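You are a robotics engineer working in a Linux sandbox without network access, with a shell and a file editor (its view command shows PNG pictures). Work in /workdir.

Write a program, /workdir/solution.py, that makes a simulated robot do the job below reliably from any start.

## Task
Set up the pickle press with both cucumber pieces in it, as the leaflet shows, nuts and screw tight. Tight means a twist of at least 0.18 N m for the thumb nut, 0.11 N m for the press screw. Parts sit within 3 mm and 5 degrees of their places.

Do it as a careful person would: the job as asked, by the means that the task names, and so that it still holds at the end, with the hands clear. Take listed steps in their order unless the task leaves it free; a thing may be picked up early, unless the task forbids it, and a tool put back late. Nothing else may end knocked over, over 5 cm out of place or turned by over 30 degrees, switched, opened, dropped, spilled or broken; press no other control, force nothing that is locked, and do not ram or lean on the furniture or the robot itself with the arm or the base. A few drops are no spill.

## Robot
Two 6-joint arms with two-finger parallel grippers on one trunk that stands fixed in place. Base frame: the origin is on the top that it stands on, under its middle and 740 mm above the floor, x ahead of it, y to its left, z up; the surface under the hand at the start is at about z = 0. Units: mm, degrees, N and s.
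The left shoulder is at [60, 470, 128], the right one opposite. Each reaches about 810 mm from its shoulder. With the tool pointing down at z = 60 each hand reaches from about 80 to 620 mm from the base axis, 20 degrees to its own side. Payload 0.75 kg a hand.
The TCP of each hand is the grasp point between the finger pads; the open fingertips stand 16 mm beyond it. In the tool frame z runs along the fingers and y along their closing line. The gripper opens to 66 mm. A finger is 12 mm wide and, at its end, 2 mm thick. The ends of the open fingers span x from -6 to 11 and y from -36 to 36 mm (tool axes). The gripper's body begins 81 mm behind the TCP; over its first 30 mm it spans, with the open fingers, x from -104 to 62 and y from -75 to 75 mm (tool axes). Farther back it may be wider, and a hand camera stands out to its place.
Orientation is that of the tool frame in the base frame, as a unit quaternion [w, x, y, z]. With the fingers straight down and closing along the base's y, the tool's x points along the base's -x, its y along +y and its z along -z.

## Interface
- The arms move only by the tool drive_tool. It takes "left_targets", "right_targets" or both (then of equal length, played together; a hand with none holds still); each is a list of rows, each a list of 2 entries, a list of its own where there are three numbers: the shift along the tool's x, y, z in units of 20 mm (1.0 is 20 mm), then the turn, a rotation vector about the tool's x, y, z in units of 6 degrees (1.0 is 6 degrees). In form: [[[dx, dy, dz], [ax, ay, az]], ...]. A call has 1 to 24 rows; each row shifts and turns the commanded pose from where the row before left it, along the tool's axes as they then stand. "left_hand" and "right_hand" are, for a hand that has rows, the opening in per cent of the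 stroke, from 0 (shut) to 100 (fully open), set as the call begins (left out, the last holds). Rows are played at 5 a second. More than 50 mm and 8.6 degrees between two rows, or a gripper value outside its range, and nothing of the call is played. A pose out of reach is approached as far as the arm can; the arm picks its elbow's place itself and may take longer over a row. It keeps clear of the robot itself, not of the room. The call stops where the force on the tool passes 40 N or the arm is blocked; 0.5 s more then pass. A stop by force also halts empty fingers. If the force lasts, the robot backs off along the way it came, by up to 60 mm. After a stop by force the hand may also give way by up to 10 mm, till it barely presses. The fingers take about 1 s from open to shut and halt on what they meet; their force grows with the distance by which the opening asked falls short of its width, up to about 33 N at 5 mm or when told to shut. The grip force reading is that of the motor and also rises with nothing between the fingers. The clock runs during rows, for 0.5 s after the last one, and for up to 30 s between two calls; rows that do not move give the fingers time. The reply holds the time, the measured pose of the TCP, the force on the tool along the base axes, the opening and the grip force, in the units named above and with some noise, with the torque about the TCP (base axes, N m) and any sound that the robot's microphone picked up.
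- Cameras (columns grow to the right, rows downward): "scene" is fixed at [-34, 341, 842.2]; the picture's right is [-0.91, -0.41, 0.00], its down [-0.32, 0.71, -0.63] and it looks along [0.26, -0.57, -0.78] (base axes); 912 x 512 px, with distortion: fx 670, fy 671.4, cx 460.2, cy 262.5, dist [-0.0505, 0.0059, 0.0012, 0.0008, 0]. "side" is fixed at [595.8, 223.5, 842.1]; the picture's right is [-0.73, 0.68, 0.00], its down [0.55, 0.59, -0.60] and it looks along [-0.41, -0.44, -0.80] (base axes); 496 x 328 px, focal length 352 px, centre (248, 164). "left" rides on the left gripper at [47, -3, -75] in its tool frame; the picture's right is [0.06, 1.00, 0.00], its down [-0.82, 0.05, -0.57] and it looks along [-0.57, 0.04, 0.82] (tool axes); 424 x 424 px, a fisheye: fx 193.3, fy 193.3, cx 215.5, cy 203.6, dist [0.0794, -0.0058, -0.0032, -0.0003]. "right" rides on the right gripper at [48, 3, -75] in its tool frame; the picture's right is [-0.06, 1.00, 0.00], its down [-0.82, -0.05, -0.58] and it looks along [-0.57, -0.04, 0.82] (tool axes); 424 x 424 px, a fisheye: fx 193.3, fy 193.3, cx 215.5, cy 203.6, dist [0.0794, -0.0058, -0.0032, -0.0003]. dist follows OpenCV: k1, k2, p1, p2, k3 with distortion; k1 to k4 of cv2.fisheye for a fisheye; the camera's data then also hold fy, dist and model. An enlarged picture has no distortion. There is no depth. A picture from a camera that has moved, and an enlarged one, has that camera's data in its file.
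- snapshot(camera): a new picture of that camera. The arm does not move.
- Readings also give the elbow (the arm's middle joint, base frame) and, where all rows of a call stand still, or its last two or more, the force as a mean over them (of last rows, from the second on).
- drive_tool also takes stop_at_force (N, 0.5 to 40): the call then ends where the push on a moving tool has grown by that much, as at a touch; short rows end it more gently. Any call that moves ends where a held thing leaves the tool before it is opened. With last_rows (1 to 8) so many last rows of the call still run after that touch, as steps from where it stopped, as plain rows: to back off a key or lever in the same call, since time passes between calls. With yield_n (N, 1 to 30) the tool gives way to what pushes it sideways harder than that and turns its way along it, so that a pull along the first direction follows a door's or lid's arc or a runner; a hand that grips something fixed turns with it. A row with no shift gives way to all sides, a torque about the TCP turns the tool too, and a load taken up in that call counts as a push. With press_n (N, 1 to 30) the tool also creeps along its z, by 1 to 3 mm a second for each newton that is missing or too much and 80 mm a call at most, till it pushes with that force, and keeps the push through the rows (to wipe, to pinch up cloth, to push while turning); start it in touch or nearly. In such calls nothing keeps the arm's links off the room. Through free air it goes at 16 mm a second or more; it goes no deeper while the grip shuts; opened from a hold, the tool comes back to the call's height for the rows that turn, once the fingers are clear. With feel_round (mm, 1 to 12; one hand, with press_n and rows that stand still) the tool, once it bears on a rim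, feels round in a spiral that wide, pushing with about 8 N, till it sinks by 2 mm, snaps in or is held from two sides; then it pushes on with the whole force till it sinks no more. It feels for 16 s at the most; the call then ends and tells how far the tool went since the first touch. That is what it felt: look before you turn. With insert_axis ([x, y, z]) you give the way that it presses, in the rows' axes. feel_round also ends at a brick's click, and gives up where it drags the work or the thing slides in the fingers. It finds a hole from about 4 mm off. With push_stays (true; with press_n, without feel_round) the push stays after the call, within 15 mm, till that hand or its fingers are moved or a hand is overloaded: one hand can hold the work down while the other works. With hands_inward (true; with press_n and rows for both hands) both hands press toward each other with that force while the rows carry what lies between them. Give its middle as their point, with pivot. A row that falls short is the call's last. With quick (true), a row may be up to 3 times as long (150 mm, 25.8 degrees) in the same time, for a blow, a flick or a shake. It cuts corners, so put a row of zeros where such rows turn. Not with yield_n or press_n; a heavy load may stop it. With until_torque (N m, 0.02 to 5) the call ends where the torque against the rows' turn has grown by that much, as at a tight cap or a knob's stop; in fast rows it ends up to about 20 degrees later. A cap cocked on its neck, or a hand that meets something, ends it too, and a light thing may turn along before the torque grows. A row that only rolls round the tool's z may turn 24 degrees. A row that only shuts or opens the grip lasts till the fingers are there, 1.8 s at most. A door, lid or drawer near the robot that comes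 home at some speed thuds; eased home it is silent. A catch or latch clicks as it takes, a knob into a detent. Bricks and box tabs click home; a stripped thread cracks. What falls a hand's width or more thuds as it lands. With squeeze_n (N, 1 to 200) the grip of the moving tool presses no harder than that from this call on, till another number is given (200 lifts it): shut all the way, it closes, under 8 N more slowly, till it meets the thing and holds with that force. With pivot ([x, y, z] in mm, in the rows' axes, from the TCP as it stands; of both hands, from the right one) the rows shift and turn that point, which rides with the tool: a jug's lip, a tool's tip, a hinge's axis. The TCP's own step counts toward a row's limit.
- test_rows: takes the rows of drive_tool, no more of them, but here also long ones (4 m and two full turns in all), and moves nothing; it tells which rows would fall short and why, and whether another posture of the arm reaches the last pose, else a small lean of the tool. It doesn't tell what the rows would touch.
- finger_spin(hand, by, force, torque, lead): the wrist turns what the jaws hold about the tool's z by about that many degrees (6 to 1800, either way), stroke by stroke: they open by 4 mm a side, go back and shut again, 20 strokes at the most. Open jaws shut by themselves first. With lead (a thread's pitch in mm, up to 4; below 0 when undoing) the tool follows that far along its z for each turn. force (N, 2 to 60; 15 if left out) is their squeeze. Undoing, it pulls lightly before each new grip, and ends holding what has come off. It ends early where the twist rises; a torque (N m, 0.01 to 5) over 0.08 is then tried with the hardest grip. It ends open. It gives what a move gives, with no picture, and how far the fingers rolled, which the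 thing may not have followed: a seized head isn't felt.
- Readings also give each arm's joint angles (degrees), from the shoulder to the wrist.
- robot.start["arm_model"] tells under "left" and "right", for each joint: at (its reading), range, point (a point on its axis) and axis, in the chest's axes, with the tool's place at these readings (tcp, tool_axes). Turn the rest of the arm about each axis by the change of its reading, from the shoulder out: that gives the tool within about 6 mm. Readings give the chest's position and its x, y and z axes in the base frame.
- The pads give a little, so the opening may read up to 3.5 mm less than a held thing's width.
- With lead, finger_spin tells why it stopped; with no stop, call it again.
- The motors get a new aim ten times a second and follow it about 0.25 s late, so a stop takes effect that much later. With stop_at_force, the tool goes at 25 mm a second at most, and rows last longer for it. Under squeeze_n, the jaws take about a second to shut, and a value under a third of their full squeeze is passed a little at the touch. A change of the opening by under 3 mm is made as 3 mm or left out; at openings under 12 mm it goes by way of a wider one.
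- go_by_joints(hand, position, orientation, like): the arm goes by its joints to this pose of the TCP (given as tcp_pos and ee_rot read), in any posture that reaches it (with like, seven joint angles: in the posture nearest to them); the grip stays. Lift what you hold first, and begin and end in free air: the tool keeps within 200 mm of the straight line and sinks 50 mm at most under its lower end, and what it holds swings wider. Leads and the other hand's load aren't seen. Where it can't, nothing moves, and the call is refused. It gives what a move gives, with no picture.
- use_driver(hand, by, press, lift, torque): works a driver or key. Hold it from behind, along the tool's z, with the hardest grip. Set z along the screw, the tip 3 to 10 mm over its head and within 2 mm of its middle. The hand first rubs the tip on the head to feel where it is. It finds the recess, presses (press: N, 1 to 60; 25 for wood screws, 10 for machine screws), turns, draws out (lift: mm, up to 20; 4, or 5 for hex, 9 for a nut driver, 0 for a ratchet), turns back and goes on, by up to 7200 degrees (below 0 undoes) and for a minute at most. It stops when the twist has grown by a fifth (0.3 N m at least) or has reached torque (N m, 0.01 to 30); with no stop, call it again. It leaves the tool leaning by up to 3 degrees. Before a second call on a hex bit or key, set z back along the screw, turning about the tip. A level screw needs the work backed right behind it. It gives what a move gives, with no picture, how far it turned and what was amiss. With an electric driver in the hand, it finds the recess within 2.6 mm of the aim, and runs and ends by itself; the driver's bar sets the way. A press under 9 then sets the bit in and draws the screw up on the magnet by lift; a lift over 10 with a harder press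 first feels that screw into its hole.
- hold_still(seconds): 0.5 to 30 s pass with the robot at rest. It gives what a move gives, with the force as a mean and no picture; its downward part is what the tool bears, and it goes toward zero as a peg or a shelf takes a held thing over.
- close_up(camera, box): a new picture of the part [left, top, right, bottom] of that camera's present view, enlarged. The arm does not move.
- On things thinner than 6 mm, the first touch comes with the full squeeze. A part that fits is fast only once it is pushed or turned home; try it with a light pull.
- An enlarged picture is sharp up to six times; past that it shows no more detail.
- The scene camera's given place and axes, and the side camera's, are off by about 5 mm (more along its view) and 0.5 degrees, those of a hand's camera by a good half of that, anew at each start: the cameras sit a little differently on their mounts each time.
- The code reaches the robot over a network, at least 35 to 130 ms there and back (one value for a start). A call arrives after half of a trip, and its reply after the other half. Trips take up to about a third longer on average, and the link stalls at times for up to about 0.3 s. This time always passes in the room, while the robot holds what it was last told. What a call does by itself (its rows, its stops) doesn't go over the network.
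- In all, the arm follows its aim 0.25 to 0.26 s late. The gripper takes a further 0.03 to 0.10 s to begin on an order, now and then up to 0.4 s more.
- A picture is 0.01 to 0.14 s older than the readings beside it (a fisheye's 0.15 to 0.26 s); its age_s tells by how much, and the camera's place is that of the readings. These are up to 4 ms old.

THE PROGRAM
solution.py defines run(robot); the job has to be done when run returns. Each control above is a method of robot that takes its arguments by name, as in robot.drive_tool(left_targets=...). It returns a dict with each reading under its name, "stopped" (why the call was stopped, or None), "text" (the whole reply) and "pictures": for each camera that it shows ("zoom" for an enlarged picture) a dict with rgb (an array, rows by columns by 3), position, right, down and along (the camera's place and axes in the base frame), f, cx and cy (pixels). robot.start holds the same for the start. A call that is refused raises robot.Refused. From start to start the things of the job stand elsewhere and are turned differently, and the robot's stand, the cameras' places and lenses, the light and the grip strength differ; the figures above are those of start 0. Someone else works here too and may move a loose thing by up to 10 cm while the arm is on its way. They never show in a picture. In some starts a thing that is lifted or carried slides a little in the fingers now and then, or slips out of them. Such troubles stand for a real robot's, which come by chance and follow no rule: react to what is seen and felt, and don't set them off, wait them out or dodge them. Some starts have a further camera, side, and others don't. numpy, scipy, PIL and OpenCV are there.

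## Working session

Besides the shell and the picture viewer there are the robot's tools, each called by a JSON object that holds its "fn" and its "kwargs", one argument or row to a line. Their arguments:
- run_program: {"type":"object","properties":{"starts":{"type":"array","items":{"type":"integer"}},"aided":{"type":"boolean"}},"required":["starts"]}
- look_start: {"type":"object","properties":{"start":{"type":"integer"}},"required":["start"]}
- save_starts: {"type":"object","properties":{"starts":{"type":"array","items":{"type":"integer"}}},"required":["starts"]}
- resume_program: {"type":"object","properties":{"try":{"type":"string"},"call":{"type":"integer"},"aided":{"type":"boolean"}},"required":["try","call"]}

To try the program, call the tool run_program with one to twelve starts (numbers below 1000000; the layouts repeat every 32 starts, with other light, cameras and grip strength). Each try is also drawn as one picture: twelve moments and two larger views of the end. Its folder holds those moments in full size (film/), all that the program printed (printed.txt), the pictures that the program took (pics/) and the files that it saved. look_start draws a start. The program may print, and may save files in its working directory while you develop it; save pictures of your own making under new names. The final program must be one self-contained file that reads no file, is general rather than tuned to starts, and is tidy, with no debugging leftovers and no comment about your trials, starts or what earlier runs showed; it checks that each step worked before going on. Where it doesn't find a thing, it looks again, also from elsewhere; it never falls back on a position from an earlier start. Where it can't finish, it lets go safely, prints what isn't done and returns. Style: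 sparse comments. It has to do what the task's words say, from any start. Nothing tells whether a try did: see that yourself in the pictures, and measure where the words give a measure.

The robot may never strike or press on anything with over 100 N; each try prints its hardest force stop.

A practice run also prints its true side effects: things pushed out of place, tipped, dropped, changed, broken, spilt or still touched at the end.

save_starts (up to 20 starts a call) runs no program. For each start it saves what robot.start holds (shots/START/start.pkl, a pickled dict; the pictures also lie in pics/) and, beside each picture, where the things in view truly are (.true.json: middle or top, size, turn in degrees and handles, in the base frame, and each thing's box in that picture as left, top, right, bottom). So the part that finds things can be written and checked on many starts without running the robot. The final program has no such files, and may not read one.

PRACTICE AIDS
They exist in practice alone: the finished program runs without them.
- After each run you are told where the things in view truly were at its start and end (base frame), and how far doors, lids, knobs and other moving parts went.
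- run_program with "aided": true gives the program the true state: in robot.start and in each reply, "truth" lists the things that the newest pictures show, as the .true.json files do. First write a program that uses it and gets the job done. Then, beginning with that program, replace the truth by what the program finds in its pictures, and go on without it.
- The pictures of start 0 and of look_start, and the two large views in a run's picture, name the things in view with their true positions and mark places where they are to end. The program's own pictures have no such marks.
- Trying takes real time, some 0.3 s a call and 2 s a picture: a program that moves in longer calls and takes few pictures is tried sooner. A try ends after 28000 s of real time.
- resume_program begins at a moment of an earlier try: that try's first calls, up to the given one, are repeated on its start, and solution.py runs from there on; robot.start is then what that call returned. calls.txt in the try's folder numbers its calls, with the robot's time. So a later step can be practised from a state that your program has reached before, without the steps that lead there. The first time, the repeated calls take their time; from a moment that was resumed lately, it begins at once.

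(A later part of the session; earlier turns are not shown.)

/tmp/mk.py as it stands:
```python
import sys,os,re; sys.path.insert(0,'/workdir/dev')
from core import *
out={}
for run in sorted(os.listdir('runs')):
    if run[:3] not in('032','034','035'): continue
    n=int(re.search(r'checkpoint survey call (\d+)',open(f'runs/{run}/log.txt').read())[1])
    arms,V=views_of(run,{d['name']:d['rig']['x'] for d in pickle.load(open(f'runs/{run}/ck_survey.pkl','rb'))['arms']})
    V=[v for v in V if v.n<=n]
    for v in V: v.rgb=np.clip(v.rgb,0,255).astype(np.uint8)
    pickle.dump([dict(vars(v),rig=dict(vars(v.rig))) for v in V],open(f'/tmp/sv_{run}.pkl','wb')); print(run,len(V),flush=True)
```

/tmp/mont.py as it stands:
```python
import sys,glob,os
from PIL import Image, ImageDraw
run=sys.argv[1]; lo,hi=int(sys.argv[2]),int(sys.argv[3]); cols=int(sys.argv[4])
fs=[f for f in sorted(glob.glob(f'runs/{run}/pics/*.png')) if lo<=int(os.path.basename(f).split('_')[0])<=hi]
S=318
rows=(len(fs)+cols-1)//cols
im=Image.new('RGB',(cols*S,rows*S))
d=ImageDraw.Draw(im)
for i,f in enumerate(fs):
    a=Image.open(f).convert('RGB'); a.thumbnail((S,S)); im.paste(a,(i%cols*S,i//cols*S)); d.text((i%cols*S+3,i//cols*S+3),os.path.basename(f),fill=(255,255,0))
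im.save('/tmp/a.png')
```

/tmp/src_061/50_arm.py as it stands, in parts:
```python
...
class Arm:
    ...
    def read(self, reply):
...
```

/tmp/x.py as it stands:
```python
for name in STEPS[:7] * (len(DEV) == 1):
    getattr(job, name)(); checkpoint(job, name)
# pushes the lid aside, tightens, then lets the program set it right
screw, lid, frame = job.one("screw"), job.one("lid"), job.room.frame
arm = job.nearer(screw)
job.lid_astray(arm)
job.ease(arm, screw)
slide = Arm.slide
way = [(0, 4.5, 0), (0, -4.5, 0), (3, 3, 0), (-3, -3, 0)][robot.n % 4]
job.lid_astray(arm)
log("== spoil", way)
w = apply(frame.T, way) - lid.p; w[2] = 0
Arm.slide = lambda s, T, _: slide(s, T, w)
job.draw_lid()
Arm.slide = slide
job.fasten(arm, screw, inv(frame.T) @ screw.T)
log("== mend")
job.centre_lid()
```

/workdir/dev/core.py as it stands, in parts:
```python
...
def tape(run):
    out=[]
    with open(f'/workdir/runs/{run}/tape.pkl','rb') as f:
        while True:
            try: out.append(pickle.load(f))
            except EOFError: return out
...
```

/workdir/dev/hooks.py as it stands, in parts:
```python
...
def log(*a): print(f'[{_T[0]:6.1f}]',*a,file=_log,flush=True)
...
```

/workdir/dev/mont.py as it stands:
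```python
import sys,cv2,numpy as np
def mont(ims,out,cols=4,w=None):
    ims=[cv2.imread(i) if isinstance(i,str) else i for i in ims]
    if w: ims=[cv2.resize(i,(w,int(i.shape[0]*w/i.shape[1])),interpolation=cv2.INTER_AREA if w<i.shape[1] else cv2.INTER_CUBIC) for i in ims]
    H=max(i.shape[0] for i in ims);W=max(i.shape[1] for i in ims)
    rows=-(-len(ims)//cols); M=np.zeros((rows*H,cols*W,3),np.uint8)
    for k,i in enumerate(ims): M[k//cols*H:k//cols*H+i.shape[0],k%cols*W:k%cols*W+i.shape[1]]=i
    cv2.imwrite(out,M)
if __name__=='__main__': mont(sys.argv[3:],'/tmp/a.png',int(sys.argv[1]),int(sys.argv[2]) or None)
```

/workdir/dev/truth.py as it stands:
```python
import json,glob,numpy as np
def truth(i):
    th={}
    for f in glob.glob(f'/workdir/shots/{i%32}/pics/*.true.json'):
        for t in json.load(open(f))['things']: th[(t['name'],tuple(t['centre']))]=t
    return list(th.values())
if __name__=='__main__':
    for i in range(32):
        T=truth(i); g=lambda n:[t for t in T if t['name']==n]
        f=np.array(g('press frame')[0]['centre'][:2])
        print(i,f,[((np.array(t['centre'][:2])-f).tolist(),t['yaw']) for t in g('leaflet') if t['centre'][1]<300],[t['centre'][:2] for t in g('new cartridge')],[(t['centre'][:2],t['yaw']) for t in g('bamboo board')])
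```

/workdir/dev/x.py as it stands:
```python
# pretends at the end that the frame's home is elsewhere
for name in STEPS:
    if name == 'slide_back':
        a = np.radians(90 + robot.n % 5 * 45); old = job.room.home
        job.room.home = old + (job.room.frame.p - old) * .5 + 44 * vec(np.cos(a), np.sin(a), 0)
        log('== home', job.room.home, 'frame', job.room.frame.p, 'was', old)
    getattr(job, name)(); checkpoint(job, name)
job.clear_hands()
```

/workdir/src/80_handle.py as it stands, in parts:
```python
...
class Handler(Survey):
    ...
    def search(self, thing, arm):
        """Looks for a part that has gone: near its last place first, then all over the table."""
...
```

View /tmp/a.png

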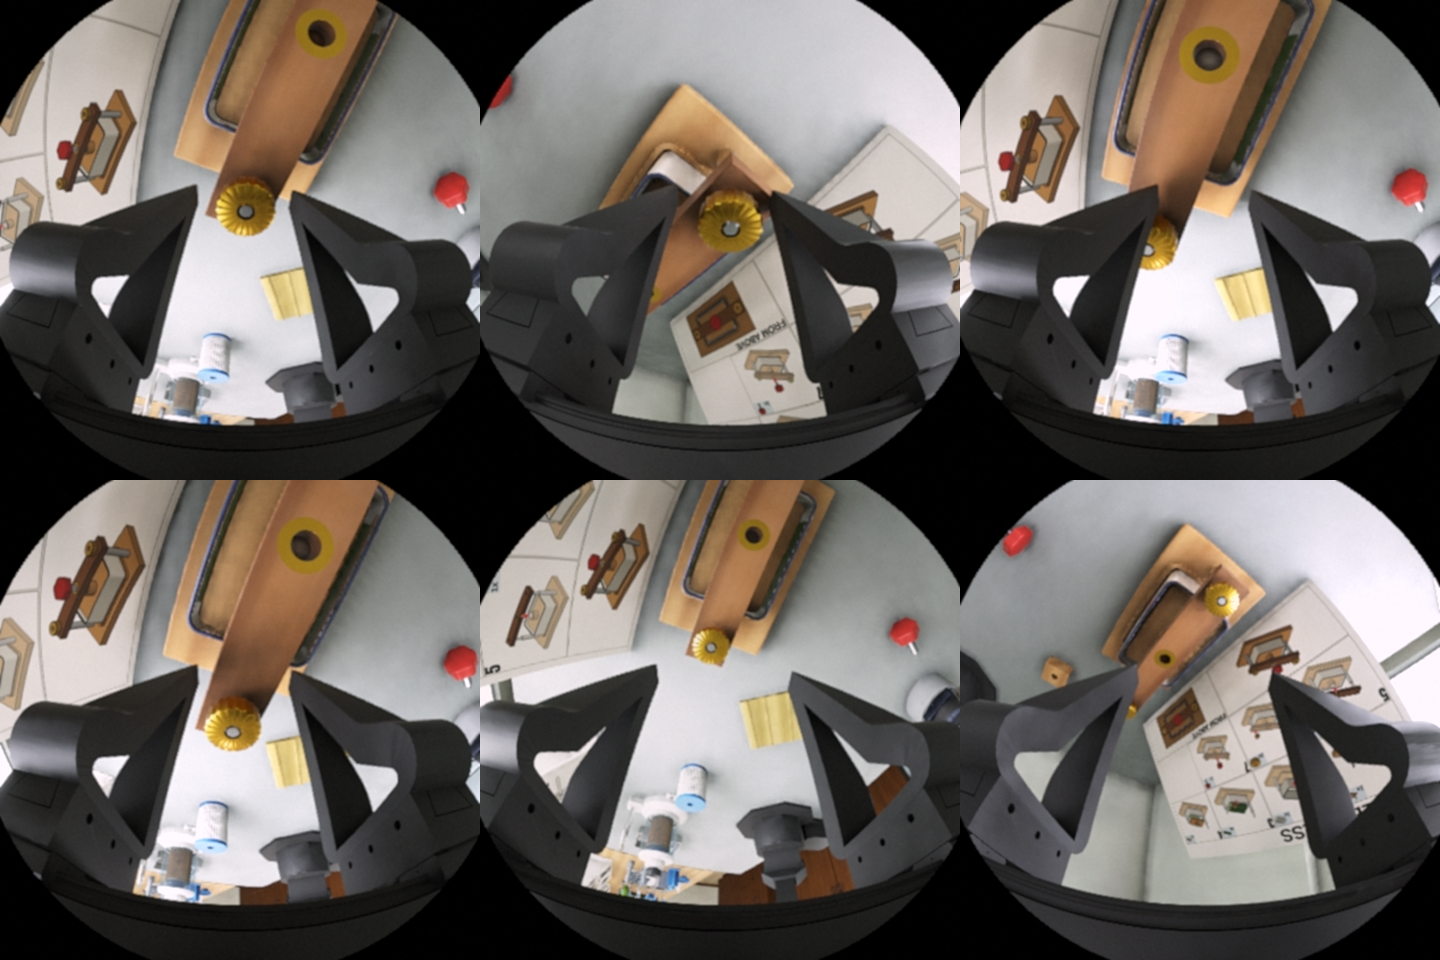

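```bash
cd /workdir && cat > /tmp/tight.py <<'E'
import glob,re,collections
rows=[]
for f in sorted(glob.glob('/workdir/runs/0[56]*_start*/log.txt')):
    run=f.split('/')[-2]; L=open(f).read().splitlines(); last=None; arm=None
    for l in L:
        m=re.search(r'refit #(\d+) True (nut|screw) \[ *([-\d.]+) +([-\d.]+)',l)
        if m: last=m
        m=re.search(r'TIGHTEN #(\d+) (\w+) q5 (-?\d+) M ([-\d.]+) lag ([-\d.]+) w ([\d.]+)',l)
        if m and last: rows.append((run,last[2],float(last[3]),float(last[4]),m[2]=='True',int(m[3]),float(m[4]),float(m[6]),int(m[1])))
print(len(rows))
c=collections.defaultdict(list)
for r in rows:
    key=(r[1],round(r[2]/50)*50,round((r[3]-20)/50)*50+20)
    c[key].append(r)
for k in sorted(c): print(k,len(c[k]),'fail',sum(not r[4] for r in c[k]),'q5 mean %.0f'%(sum(r[5] for r in c[k])/len(c[k])))
for r in rows:
    if not r[4]: print(r)
E
python3 /tmp/tight.py; grep -n "TIGHTEN\|stroke" dev/hooks.py dev/trial.py | cut -c1-250
```

```text
311
('nut', 300, -180) 2 fail 0 q5 mean 6
('nut', 300, -130) 1 fail 0 q5 mean 6
('nut', 300, 20) 3 fail 0 q5 mean 7
('nut', 350, -280) 4 fail 0 q5 mean 12
('nut', 350, -230) 8 fail 0 q5 mean 13
('nut', 350, -180) 36 fail 3 q5 mean 17
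('nut', 350, -80) 4 fail 0 q5 mean 12
('nut', 350, -30) 11 fail 0 q5 mean 11
('nut', 350, 20) 31 fail 1 q5 mean 14
('nut', 350, 70) 2 fail 0 q5 mean 13
('nut', 400, -280) 5 fail 0 q5 mean 16
('nut', 400, -230) 21 fail 0 q5 mean 13
('nut', 400, -180) 18 fail 0 q5 mean 16
('nut', 400, -80) 8 fail 0 q5 mean 14
('nut', 400, -30) 20 fail 1 q5 mean 16
('nut', 400, 20) 14 fail 3 q5 mean 29
('nut', 400, 70) 2 fail 0 q5 mean 22
('nut', 450, 20) 1 fail 0 q5 mean 5
('screw', 300, -80) 3 fail 0 q5 mean 8
('screw', 350, -180) 4 fail 0 q5 mean 10
('screw', 350, -130) 12 fail 0 q5 mean 10
('screw', 350, -80) 38 fail 0 q5 mean 10
('screw', 350, -30) 2 fail 0 q5 mean 10
('screw', 400, -180) 10 fail 0 q5 mean 8
('screw', 400, -130) 32 fail 0 q5 mean 9
('screw', 400, -80) 12 fail 0 q5 mean 9
('screw', 400, -30) 7 fail 0 q5 mean 11
('053_start700026', 'nut', 382.55, -28.96, False, 59, 0.11, 24.8, 436)
('059_start148', 'nut', 401.27, 21.72, False, 47, 0.12, 24.6, 417)
('060_start167', 'nut', 342.62, 34.08, False, 61, 0.07, 26.7, 414)
('061_start148', 'nut', 389.08, 34.06, False, 61, 0.04, 26.2, 464)
('064_start168', 'nut', 339.81, -169.61, False, 59, 0.14, 24.8, 310)
('064_start168', 'nut', 341.81, -170.5, False, 60, 0.22, 25.5, 361)
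('064_start168', 'nut', 342.85, -170.83, False, 61, 0.14, 26.3, 413)
('066_start212', 'nut', 405.5, 18.83, False, 60, 0.23, 25.5, 427)
dev/hooks.py:85:wrap(Turner,'tighten',lambda r,s,arm,t:f'  TIGHTEN #{arm.robot.n} {r} q5 {arm.q[5]:.0f} M {arm.twist} lag {arm.aim[5]-arm.q[5]:.2f} w {arm.width}')
dev/hooks.py:86:wrap(Turner,'stroke',lambda r,s,arm,t:f'  stroke {r} {arm.T[:3,3]} q5 {arm.q[5]:.0f} M {arm.twist} w {arm.width} F {arm.force}')
```

View /workdir/runs/066_start212/film.png

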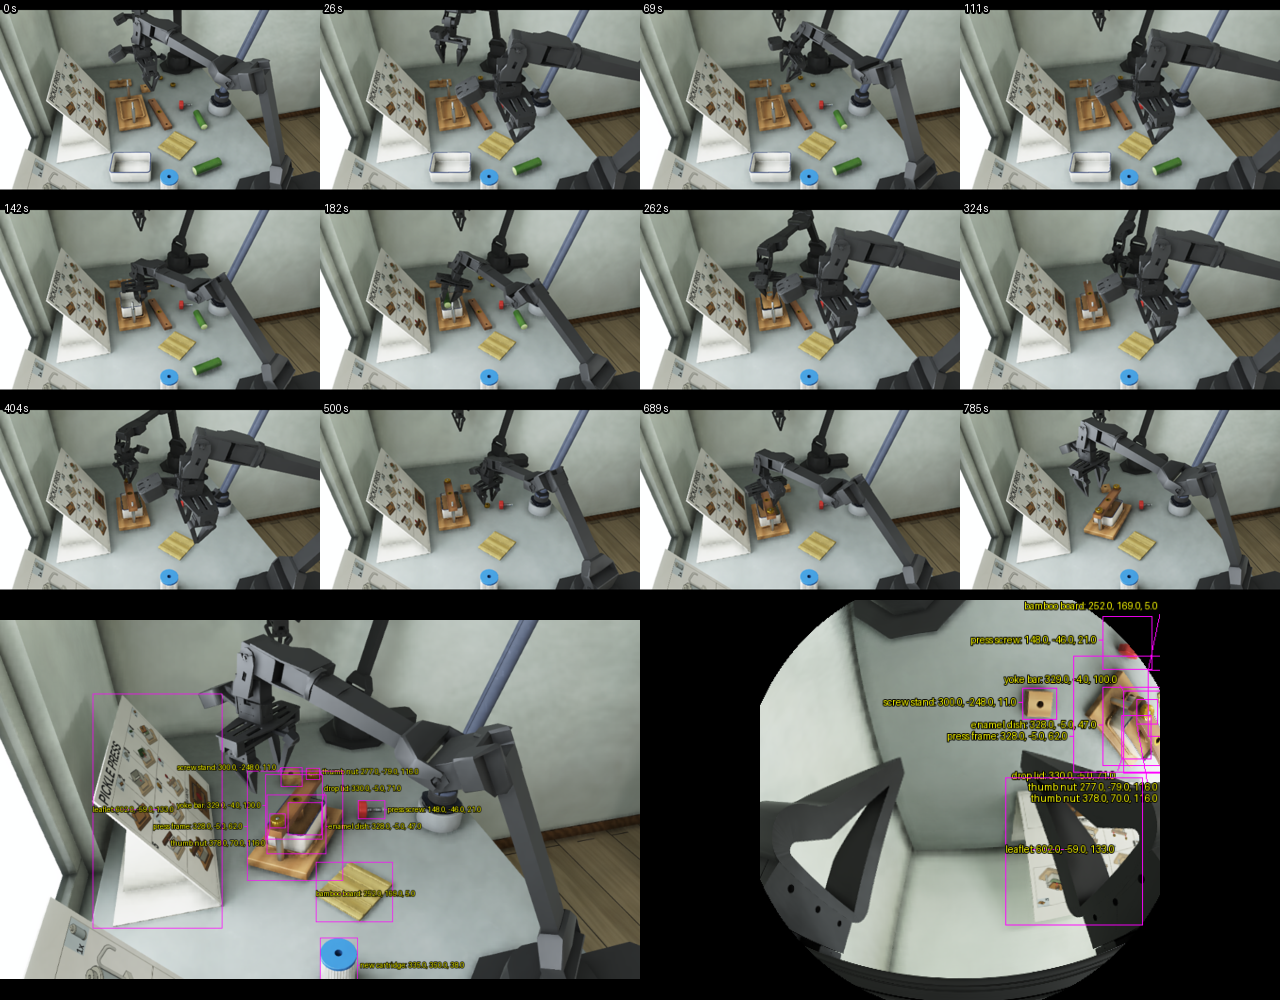

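```bash
cd /workdir && cat dev/core.py | head -50; cat > /tmp/tt.py <<'E'
import sys; sys.path.insert(0,'/workdir/dev')
from core import *
def dump(run,n1):
    T=[x for x in tape(run) if 'refused' not in x[2]]
    n=n1
    while T[n][1].get('squeeze_n')!=200: n-=1
    h='left' if 'left_targets' in T[n][1] else 'right'
    print(run,h,'from',n)
    for key,f in (('q5',lambda r:-r[h+'_joint angles'][6]*(1 if h=='left' else -1)),('M',lambda r:100*r[h+'_ft_torque'][2]),('w',lambda r:10*(r[h+'_gripper_width']-24)),('ff',lambda r:r[h+'_finger_force'])):
        print('  %-3s'%key,' '.join('%3.0f'%f(T[i][2]) for i in range(n,n1+1)))
for a in sys.argv[1:]:
    run,n=a.split(':'); dump(run,int(n))
E
python3 /tmp/tt.py 066_start212:427 066_start212:278 064_start168:310 064_start168:361 064_start168:413 061_start148:464 060_start167:414 059_start148:417 053_start700026:436; grep -h TIGHTEN runs/064_start168/log.txt runs/061_start148/log.txt runs/060_start167/log.txt runs/059_start148/log.txt
```

```text
import glob,pickle,sys,time
sys.path.insert(0,'/workdir/dev')
for _f in sorted(glob.glob('/workdir/src/*.py')): exec(compile(open(_f).read(),_f,'exec'))
from mont import mont
from truth import truth
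np.set_printoptions(precision=2,suppress=True,linewidth=170)
SHO={'left':vec(60,470,128),'right':vec(60,-470,128)}
def tp(r,h): q=r[h+'_ee_rot']; return pose(r[h+'_tcp_pos'],Rotation.from_quat([*q[1:],q[0]]).as_matrix())
def load(run,rigs=None):
    d=pickle.load(open(f'/workdir/runs/{run}/rec.pkl','rb'))
    rigs=rigs or {h:Rig(SHO[h],inv(tp(d['start'],h))@camera_pose(d['start']['pictures'][h])) for h in SHO}
    V=[]
    for r in d['rec']:
        h=r['cam']; v=View(r['pic'],rigs[h],joints(SHO[h],tp(r['read'],h)),r['read'][h+'_gripper_width']) if h in SHO else View(r['pic'])
        v.tag=r['tag']; v.cam=h; v.zoom=r['box'] is not None; V.append(v)
    return rigs,V
NAMES={'enamel dish':'dish','cucumber piece':'cucumber','drop lid':'lid','yoke bar':'yoke','thumb nut':'nut','press screw':'screw','bamboo board':'board','screw stand':'stand','press frame':'frame'}
def true_things(i):
    out=[]
    for t in truth(i):
        k=NAMES.get(t['name']); c=t['centre']
        if k=='cucumber': out.append(Thing(k,flat(*c,t['yaw'])@turn(y=90)))
        elif k=='screw': out.append(Thing(k,flat(*c,t['yaw'])@turn(y=-90)@shift(z=20)))
        elif k: out.append(Thing(k,flat(c[0],c[1],0,t['yaw'])))
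    return out
def draw(v,things,up=1.0,mask=False):
    im=cv2.resize(np.clip(v.rgb,0,255).astype(np.uint8)[...,::-1],None,fx=up,fy=up,interpolation=cv2.INTER_CUBIC)
    for t in things:
        for g in t.edges(v.origin):
            if len(g[0]):
                for u in v.project(apply(t.T,g[0])):
                    if abs(u).max()<3000: cv2.circle(im,(int(((u[0]+.5)*up-.5)*8),int(((u[1]+.5)*up-.5)*8)),7,(255,0,255),-1,cv2.LINE_AA,3)
    if mask:
        m=cv2.resize(v.mask,im.shape[1::-1],interpolation=cv2.INTER_NEAREST); cv2.drawContours(im,cv2.findContours(m,cv2.RETR_LIST,cv2.CHAIN_APPROX_NONE)[0],-1,(0,255,255),1)
    return im
def report(matches):
    import collections; D=collections.defaultdict(list)
    for m in matches:
        r=-misses(m)/m['scale']
        for k in set(m['group']): s=(m['group']==k); D[(m['thing'].kind,k)].append((r[s&m['found']],s.sum()))
    for k in sorted(D):
        r=np.concatenate([x[0] for x in D[k]]); n=sum(x[1] for x in D[k])
        if len(r): print(k[0],int(k[1]),f'{len(r)}/{n} out {np.median(r):.2f} mad {np.median(abs(r-np.median(r))):.2f}')
def tape(run):
    out=[]
    with open(f'/workdir/runs/{run}/tape.pkl','rb') as f:
        while True:
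            try: out.append(pickle.load(f))
            except EOFError: return out
def views_of(run,X=None):
066_start212 left from 391
  q5   -0  -0   1   3   5   7   9  12  14  16  18  20  22  23  25  26  27  28  30  31  33  34  36  37  38  40  42  43  45  47  49  52  54  56  57  59  60
  M     2   5  13  10  13  11   8   5   8   1   4  14  20  23  28  25  24  30  25  23  17  29  20  29  24  20  23  23  18   5   5   5  11  16  19  20  23
  w    31  31  31  31  31  31  31  30  28  24  22  21  21  19  19  21  21  21  22  22  24  26  27  28  28  28  30  30  30  26  22  19  18  16  16  15  15
  ff   20  20  20  20  20  20  20  20  20  20  20  20  21  20  20  20  20  20  20  20  20  20  20  20  20  20  20  21  20  20  20  20  20  20  20  20  20
066_start212 right from 258
  q5    0   0   2   4   5   6   8  10  12  14  16  18  20  23  25  27  28  29  30  31  32
  M     7   4  15  21  16  21  13  17  15  10  12   6  -5  -7  12  20  22  30  29  28  34
  w    28  28  31  31  31  31  31  31  31  31  30  28  27  22  21  21  19  19  21  21  21
  ff   20  20  20  20  20  20  20  20  20  20  20  20  20  20  20  20  20  20  20  20  20
064_start168 right from 269
  q5    0   0   2   4   6   8  10  12  14  16  18  19  21  22  23  24  25  26  28  29  30  32  33  34  35  36  37  38  40  42  43  45  47  49  50  51  52  54  55  56  58  59
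  M     0  -2  12  10  10  -2   3   6   4  12  19  17  23  27  27  29  22  29  26  21  23  24  29  29  24  27  27  22  19  14  13  10  13  15  18  27  23  28  20  18  19  14
  w    34  34  34  34  30  26  23  23  23  23  23  23  23  23  23  23  23  23  26  26  26  26  30  30  30  30  30  30  30  26  26  23  23  19  19  19  15  15  15  15  15   8
  ff   20  20  20  20  21  20  20  20  20  21  20  20  20  20  20  20  20  19  20  20  20  20  20  20  20  20  20  20  20  20  20  20  20  20  20  20  20  20  20  20  20  20
064_start168 right from 323
  q5   -0  -0   2   3   5   7  10  12  14  17  19  21  23  24  26  27  28  29  31  32  33  34  35  36  37  39  40  41  43  45  47  49  51  53  54  56  57  58  60
  M     4   1  18  14  16  11   8   6   0   5   8  15  21  21  27  28  27  28  29  29  30  29  30  28  23  26  27  27   5  13   7   8  12  22  17  26  23  25  22
  w    30  30  34  34  34  34  30  30  26  23  23  23  23  23  23  23  23  23  23  26  26  26  26  26  30  30  30  30  26  26  23  23  19  15  15  15  15  15  15
  ff   20  20  20  20  20  20  19  20  20  20  20  20  20  20  20  20  20  21  20  21  21  20  20  20  20  20  21  19  20  20  20  20  20  20  21  20  20  20  20
064_start168 right from 373
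  q5   -0  -0   1   3   5   6   8  10  12  14  16  19  21  23  25  26  27  28  29  30  31  33  34  35  36  37  38  39  40  42  43  45  47  48  50  52  54  55  56  59  61
  M     2   0  18  16  17  13  12  12  13   2  10   3  -3  13  18  24  27  27  35  29  28  29  29  32  27  29  29  27  29  25  23  15   8  12  14  12  12  15  20   4  14
  w    30  30  30  34  34  34  34  34  30  30  30  23  23  23  23  23  23  23  23  23  23  26  26  26  26  26  30  30  30  30  30  30  26  26  23  23  19  19  19  23  23
  ff   20  20  20  20  20  20  20  19  20  20  20  20  20  21  20  20  20  20  20  20  20  20  20  20  20  20  20  20  20  20  20  20  20  19  20  20  20  20  20  20  20
061_start148 left from 435
  q5   -0  -0   2   4   6   8  10  12  15  17  19  22  24  26  28  30  32  35  37  39  41  43  46  48  50  52  54  56  59  61
  M     2   1   7   7   8   3   6   5   5   4   7   7   4   6   6   4   5   5   4   3   6   3   6   7   9   5   3   4   8   4
  w    22  22  22  22  22  22  22  22  22  22  22  22  22  22  22  22  22  22  22  22  22  22  22  22  22  22  22  22  22  22
  ff   22  22  22  22  22  22  22  22  22  22  22  22  22  22  22  22  22  23  22  22  22  22  22  22  23  22  22  22  22  22
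060_start167 left from 384
  q5    0   0   2   4   6   9  11  13  15  17  19  21  24  26  28  30  32  34  36  39  40  43  44  47  49  51  53  55  57  59  61
  M    -3  -1   3   8   3   8   4   1   4   3   9   6   6   4   3   5   5   3   4   6   7   9   6   7   3   3   5   4   6   8   7
  w    28  28  28  28  28  28  28  28  28  28  28  28  28  28  28  28  28  28  28  28  28  28  28  28  27  27  27  27  27  27  27
  ff   28  28  28  28  28  28  28  28  28  28  28  28  28  28  28  28  28  28  28  28  28  28  28  28  28  28  28  28  28  28  28
059_start148 left from 382
  q5   -0  -0   2   3   4   5   6   7   8   9  11  12  13  15  16  17  18  19  20  22  24  26  28  30  31  33  34  36  37  38  39  40  42  44  45  47
  M     2   1  18  21  27  32  30  29  26  23  18  25  26  22  27  26  29  29  25  18   7   6  12  10  16  14  19  26  28  27  27  23  22  14  21  12
  w    19  19  19  19  19  22  22  22  22  22  22  26  26  26  26  26  29  29  29  26  22  22  19  19  16  16  13  13  13  13  13  13  16  10  10   6
  ff   22  22  22  22  22  22  22  22  22  22  22  22  22  22  22  22  22  22  22  22  22  22  22  22  22  22  22  22  22  22  21  22  22  22  22  22
053_start700026 right from 395
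  q5    0   0   2   4   6   8  10  13  14  16  17  18  20  20  22  22  24  24  26  27  28  30  30  32  33  34  35  36  37  39  41  42  44  46  48  50  51  53  54  56  57  59
  M     1  -5  13  10   5   1   2  10  22  20  20  21  29  28  34  31  29  29  22  32  25  29  29  29  31  27  30  33  25  14   7  19   7   8  13  15  19  20  18  26  26  11
  w    32  32  30  30  29  25  24  22  22  20  20  20  22  22  22  22  24  24  24  25  25  27  27  29  29  29  29  30  30  29  25  25  22  20  17  15  13  13  13  15  15   8
  ff   21  21  21  21  21  21  21  21  21  21  21  20  21  21  21  20  21  21  21  21  21  20  21  22  22  21  21  22  21  22  21  21  21  22  22  21  21  20  21  21  21  21
[ 476.4]   TIGHTEN #310 False q5 59 M 0.14 lag 0.92 w 24.8
[ 523.6]   TIGHTEN #361 False q5 60 M 0.22 lag 1.02 w 25.5
[ 571.7]   TIGHTEN #413 False q5 61 M 0.14 lag 0.94 w 26.3
[ 600.2]   TIGHTEN #441 True q5 28 M 0.38 lag 1.58 w 26.3
[ 740.2]   TIGHTEN #528 True q5 6 M 0.33 lag 1.73 w 26.3
[ 960.4]   TIGHTEN #675 True q5 7 M 0.38 lag 1.50 w 40.3
[ 539.7]   TIGHTEN #341 True q5 24 M 0.31 lag 1.77 w 25.9
[ 699.6]   TIGHTEN #464 False q5 61 M 0.04 lag 0.28 w 26.2
[ 800.9]   TIGHTEN #533 True q5 34 M 0.35 lag 1.60 w 25.9
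[ 941.2]   TIGHTEN #625 True q5 20 M 0.4 lag 1.98 w 40.6
[ 484.7]   TIGHTEN #291 True q5 12 M 0.33 lag 1.75 w 25.9
[ 665.8]   TIGHTEN #414 False q5 61 M 0.07 lag 0.61 w 26.7
[ 690.3]   TIGHTEN #435 True q5 6 M 0.33 lag 1.51 w 25.9
[ 851.0]   TIGHTEN #536 True q5 10 M 0.64 lag 2.30 w 39.8
[ 461.2]   TIGHTEN #281 True q5 21 M 0.36 lag 1.67 w 25.9
[ 663.9]   TIGHTEN #417 False q5 47 M 0.12 lag 0.70 w 24.6
[ 741.6]   TIGHTEN #472 True q5 11 M 0.29 lag 1.81 w 25.9
[ 898.2]   TIGHTEN #567 True q5 10 M 0.41 lag 2.12 w 39.7
[1005.7]   TIGHTEN #641 True q5 9 M 0.43 lag 1.61 w 40.0
[1124.5]   TIGHTEN #724 True q5 10 M 0.43 lag 1.71 w 39.7
```

```bash
cd /workdir && cat > /tmp/tt2.py <<'E'
import sys,re,os; sys.path.insert(0,'/workdir/dev')
from core import *
out=[]
for f in sorted(glob.glob('/workdir/runs/06*_start*/log.txt')+glob.glob('/workdir/runs/059_start148/log.txt')+glob.glob('/workdir/runs/053_start700026/log.txt')):
    run=f.split('/')[-2]
    if not os.path.exists(f'/workdir/runs/{run}/tape.pkl') or os.path.exists(f'/workdir/runs/{run}/base.txt'): continue
    ms=re.findall(r'TIGHTEN #(\d+) (\w+)',open(f).read())
    if not ms: continue
    T=[x for x in tape(run) if 'refused' not in x[2]]
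    for n1,ok in ms:
        n1=int(n1); n=n1
        if n1>=len(T): continue
        while n>0 and T[n][1].get('squeeze_n')!=200: n-=1
        h='left' if 'left_targets' in T[n][1] else 'right'; s=1 if h=='left' else -1
        by=np.array([T[i][1][h+'_targets'][0][1][2]*6 for i in range(n+2,n1+1)])
        felt=1.5*.32-by[1:]*.19
        q=np.array([-s*T[i][2][h+'_joint angles'][6] for i in range(n+1,n1+1)])
        M=np.array([T[i][2][h+'_ft_torque'][2] for i in range(n+2,n1+1)])
        lag=(np.cumsum(by)-(q[1:]-q[0]))*.19
        felt=np.r_[felt,(M[-1]+lag[-1])/2]
        out.append((run,n1,ok=='True',T[n1][2][h+'_gripper_width'],T[n1][2][h+'_finger_force'],felt,M,lag))
pickle.dump(out,open('/tmp/felt.pkl','wb'))
for run,n1,ok,w,ff,felt,M,lag in out:
    m=np.convolve(felt,np.ones(5)/5)[:len(felt)]
    if not ok or m[:-1].max(initial=0)>0.24: print(run,n1,ok,w,ff,'peak5 %.3f'%m.max(),' '.join('%2.0f'%(100*x) for x in felt))
print(len(out))
E
python3 /tmp/tt2.py
```

```text
053_start700026 436 False 24.8 21.1 peak5 0.293 13 10  7  2  5 10 18 22 21 22 26 29 30 32 26 29 21 27 25 26 28 27 28 27 29 30 26 14  9 17  9 13 13 16 21 19 21 24 23  9
059_start148 281 True 25.9 21.9 peak5 0.295 15 13 10 10  8  3  9 21 25 29 30 29 34
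059_start148 417 False 24.6 22.1 peak5 0.278 18 22 28 28 30 28 25 25 19 24 27 21 26 27 28 29 23 19  9  9 14 10 17 15 21 23 25 28 27 23 20 13 21 14
060_start162 267 True 25.7 33.5 peak5 0.292 10  0  6 13 22 23 26 26 28 28 28 36
060_start162 372 True 25.7 32.7 peak5 0.280 23 24 24 23 25 21 21 14 14  3  6  8 12 18 22 22 26 30 30 32
060_start164 257 True 25.9 33.1 peak5 0.299 13  3  5  9 13 17 21 22 26 28 30 32 34
060_start165 262 True 26.6 32.7 peak5 0.313 17 20 27 28 29 30 32 38
060_start165 356 True 25.8 33.1 peak5 0.303 20 19 16 16 13 12  5 17 25 29 30 31 30 32
060_start166 248 True 26.1 32.7 peak5 0.269 20 21 26 27 28 32
060_start166 344 True 26.1 33.0 peak5 0.294 22 26 28 31 30 32
060_start167 291 True 25.9 28.0 peak5 0.295 17 13 10 15 21 28 32 32 34
060_start167 414 False 26.7 27.6 peak5 0.094  6 10  6  8  6  5  8  7 10  9  8  7  7  7  9  6  8  7 10 10 11  7  8  9  7  8  9 12 11
060_start167 435 True 25.9 28.4 peak5 0.296 21 26 28 30 32 33
060_start168 287 True 26.3 20.0 peak5 0.277 15 10 10  6  4  3 15 21 27 28 30 32
060_start168 464 True 39.6 19.7 peak5 0.283 20 17 21 21 23 24 23 25 29 40
060_start169 380 True 26.0 27.8 peak5 0.269 13 13 11  6 14 22 16 29 29 26 33
060_start170 251 True 26.4 21.3 peak5 0.291 24 22 28 31 29 35
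060_start171 446 True 40.5 32.8 peak5 0.287 26 23 25 21 23 25 30 44
061_start113 277 True 25.9 32.6 peak5 0.289 21 23 26 27 30 29 32
061_start131 450 True 26.6 33.1 peak5 0.307 24 28 30 30 31 34
061_start148 341 True 25.9 21.5 peak5 0.293 18 17 18 13 14  4  4 14 23 25 26 27 27 30 29 33
061_start148 464 False 26.2 22.2 peak5 0.077  4  7 10  6  8  7  5  6  5  7  5  8  7  6  7  5  6  4  8  6  5  7  9  7  5  6  6  5
061_start148 533 True 25.9 22.1 peak5 0.249 27 29 27 19 22 26 21 13 22 20 14 16 16 14  7  9  5 10 19 26 25 34
061_start148 625 True 40.6 22.1 peak5 0.290 15 14 17 18 22 16 22 24 25 25 23 24 27 32 40
061_start152 293 True 26.2 20.7 peak5 0.299 11  7  8  3  5  0 14 21 27 27 28 28 27 32 34
061_start152 391 True 26.0 21.0 peak5 0.304  9  4  3  1 12 21 24 21 30 27 29 32 34
061_start167 376 True 25.9 28.6 peak5 0.310 12  7 10 18 24 28 28 32 31 37
061_start170 279 True 26.0 21.1 peak5 0.281 30 29 31 28 24 25 20 22 23 22 22 16 11 16 16 13 12  7  6  3 16 25 28 34
061_start170 390 True 26.0 21.1 peak5 0.301  9 12  7  4 18 24 28 29 31 31 32
064_start160 257 True 25.9 33.3 peak5 0.276 18 16  9  9  0 16 22 25 29 29 33
064_start160 390 True 25.9 32.8 peak5 0.277 25 27 29 26 29 27 22 23 21 17 15 15 12  9  6 20 27 30 36
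064_start162 344 True 25.7 33.4 peak5 0.307  9  2 12 24 26 28 30 31 32 33
064_start162 461 True 40.6 33.1 peak5 0.294 22 21 24 24 22 20 30 50
064_start164 290 True 25.9 32.8 peak5 0.285  5 14 20 28 30 31 34
064_start164 601 True 39.5 32.6 peak5 0.308 21 20 22 21 21 27 22 26 26 27 53
064_start165 260 True 26.6 32.9 peak5 0.286 23 25 25 28 29 36
064_start165 354 True 25.9 33.0 peak5 0.298 27 27 28 30 31 32
064_start168 310 False 24.8 20.0 peak5 0.272 12 14 12  2  4 10  9 16 17 19 23 28 27 27 22 28 25 23 19 25 28 28 26 27 27 23 21 14 17 10 15 16 22 27 25 26 20 21 23 17
064_start168 361 False 25.5 19.9 peak5 0.270 17 14 15  9  5  4  0  3  6 12 16 16 22 23 23 26 24 27 27 27 27 26 21 23 22 25  6 13  9  9 11 20 20 25 23 24 20
064_start168 413 False 26.3 19.8 peak5 0.277 18 16 16 16 14 12 11  4  9  2  1 14 16 22 27 26 32 27 27 25 27 28 27 25 26 25 27 24 20 14 10 16 16 16 14 16 24  3 17
064_start168 528 True 26.3 20.1 peak5 0.303 26 28 30 30 30 33
064_start169 262 True 26.0 28.3 peak5 0.297 15 24 28 28 30 31 32
064_start172 298 True 25.9 33.2 peak5 0.274 28 26 29 28 27 26 21 23 20 19 16 16  6 20 27 31 34
064_start173 267 True 26.1 23.0 peak5 0.281  2 13 19 23 28 28 30 32
064_start173 423 True 26.1 23.0 peak5 0.280 19 12 13 10  6  1  2 14 19 22 24 27 29 28 32
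064_start177 265 True 25.7 32.6 peak5 0.291 10 15 23 26 32 32 33
065_start115 272 True 25.8 32.6 peak5 0.301  7  9 16 23 28 31 30 28 33
065_start115 377 True 25.8 33.0 peak5 0.286 10 22 29 31 27 33
065_start131 484 True 25.8 32.6 peak5 0.290 24 23 22 24 21 18 16 13  6  6  4 11 20 24 28 29 31 33
065_start136 247 True 25.8 32.9 peak5 0.291 21 22 28 26 30 27 30 32
065_start136 345 True 25.8 32.9 peak5 0.283 22 18 20 17 16 16  6 19 23 25 25 29 29 33
065_start146 281 True 26.5 33.4 peak5 0.317 24 20 28 30 31 31 38
065_start146 387 True 26.5 32.8 peak5 0.290 22 23 28 31 30 34
065_start148 279 True 26.6 22.0 peak5 0.310 26 30 31 32 28 30 31 31 31 33
065_start148 425 True 26.2 22.5 peak5 0.291 18 21 20 21 23 28 30 29 31 26 28 25 26 26 24 24 20 22 23 20 13 16 15 12  7 10  5  0 15 22 29 31 34
065_start160 262 True 25.9 33.1 peak5 0.285 24 17 16 15 13  9 10 19 23 31 26 28 35
065_start160 371 True 25.9 33.1 peak5 0.294 11  8 14 22 27 29 29 29 32
065_start164 414 True 25.9 32.6 peak5 0.303 22 23 24 25 18 25 28 26 19 21 16 16 15 11 10  7  2  2 13 23 29 32 32 37
065_start171 288 True 25.8 33.6 peak5 0.278 20 22 27 27 27 31 26 28 25 19 24 18 20 15 12  7 21 28 27 36
065_start171 374 True 27.1 32.9 peak5 0.292 23 28 28 25 31 33
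065_start173 267 True 25.9 23.0 peak5 0.314 16 13  9 14 10  6  5  1 15 22 22 26 27 32 28 29 32 36
065_start173 371 True 26.1 22.8 peak5 0.291 17 15 16 14  4  8 10  9  1 10 19 25 26 24 29 30 28 34
066_start184 307 True 26.0 30.3 peak5 0.263 25 28 28 24 24 23 22 22 18 17  8 14  7  5  1 15 19 31 30 35
066_start184 395 True 25.8 29.8 peak5 0.305 11  9  4 16 23 29 27 31 30 36
066_start185 281 True 25.8 32.7 peak5 0.304  9  6  0 16 19 23 25 25 29 27 31 30 35
066_start185 600 True 39.7 32.4 peak5 0.305 22 20 25 25 31 51
066_start186 286 True 25.9 29.0 peak5 0.290  9  8  8  6 13 21 24 29 29 31 33
066_start186 431 True 25.9 29.1 peak5 0.298 10  4  5  8  9  8 10 11 10 13 14 14  8  7 10  7  1  7 18 19 18 23 26 28 28 26 31 31 32
066_start189 269 True 26.0 32.7 peak5 0.283 19 22 27 26 28 28 32
066_start189 358 True 25.9 32.8 peak5 0.286 16 17  0 14 20 28 25 30 29 32
066_start190 283 True 25.8 30.1 peak5 0.298 19 13 12  8  3 12 23 25 24 27 28 30 30 33
066_start190 388 True 25.8 30.2 peak5 0.290  0 12 22 25 26 31 29 33
066_start191 273 True 26.2 29.0 peak5 0.287 23 23 28 28 29 35
066_start191 387 True 25.9 29.2 peak5 0.310 13  9 11  5  8  0 13 20 24 23 27 29 30 31 32 33
066_start196 280 True 25.7 32.4 peak5 0.301 20 19 21 20 12 13  8  7  7  4 16 26 27 28 30 32 34
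066_start196 424 True 26.0 33.1 peak5 0.252 20 24 24 20 29 28 24 24 15 13 16 17 12 10  5  2  9 20 25 32
066_start210 394 True 25.9 33.0 peak5 0.299 13 13 10  5 16 26 28 29 32 34
066_start212 427 False 25.5 20.1 peak5 0.236 14 11 13 10  8  5  8  1  6 14 18 20 24 22 25 26 21 22 17 23 19 22 21 15 19 18 17  5  6  5 10 13 17 16 21
066_start214 279 True 25.7 33.5 peak5 0.290  9  5 11 19 21 25 26 28 32 28 32
066_start214 401 True 25.7 33.4 peak5 0.293 22 25 27 26 30 29 34
066_start214 504 True 40.3 33.1 peak5 0.297 23 25 25 25 26 21 25 52
189
```

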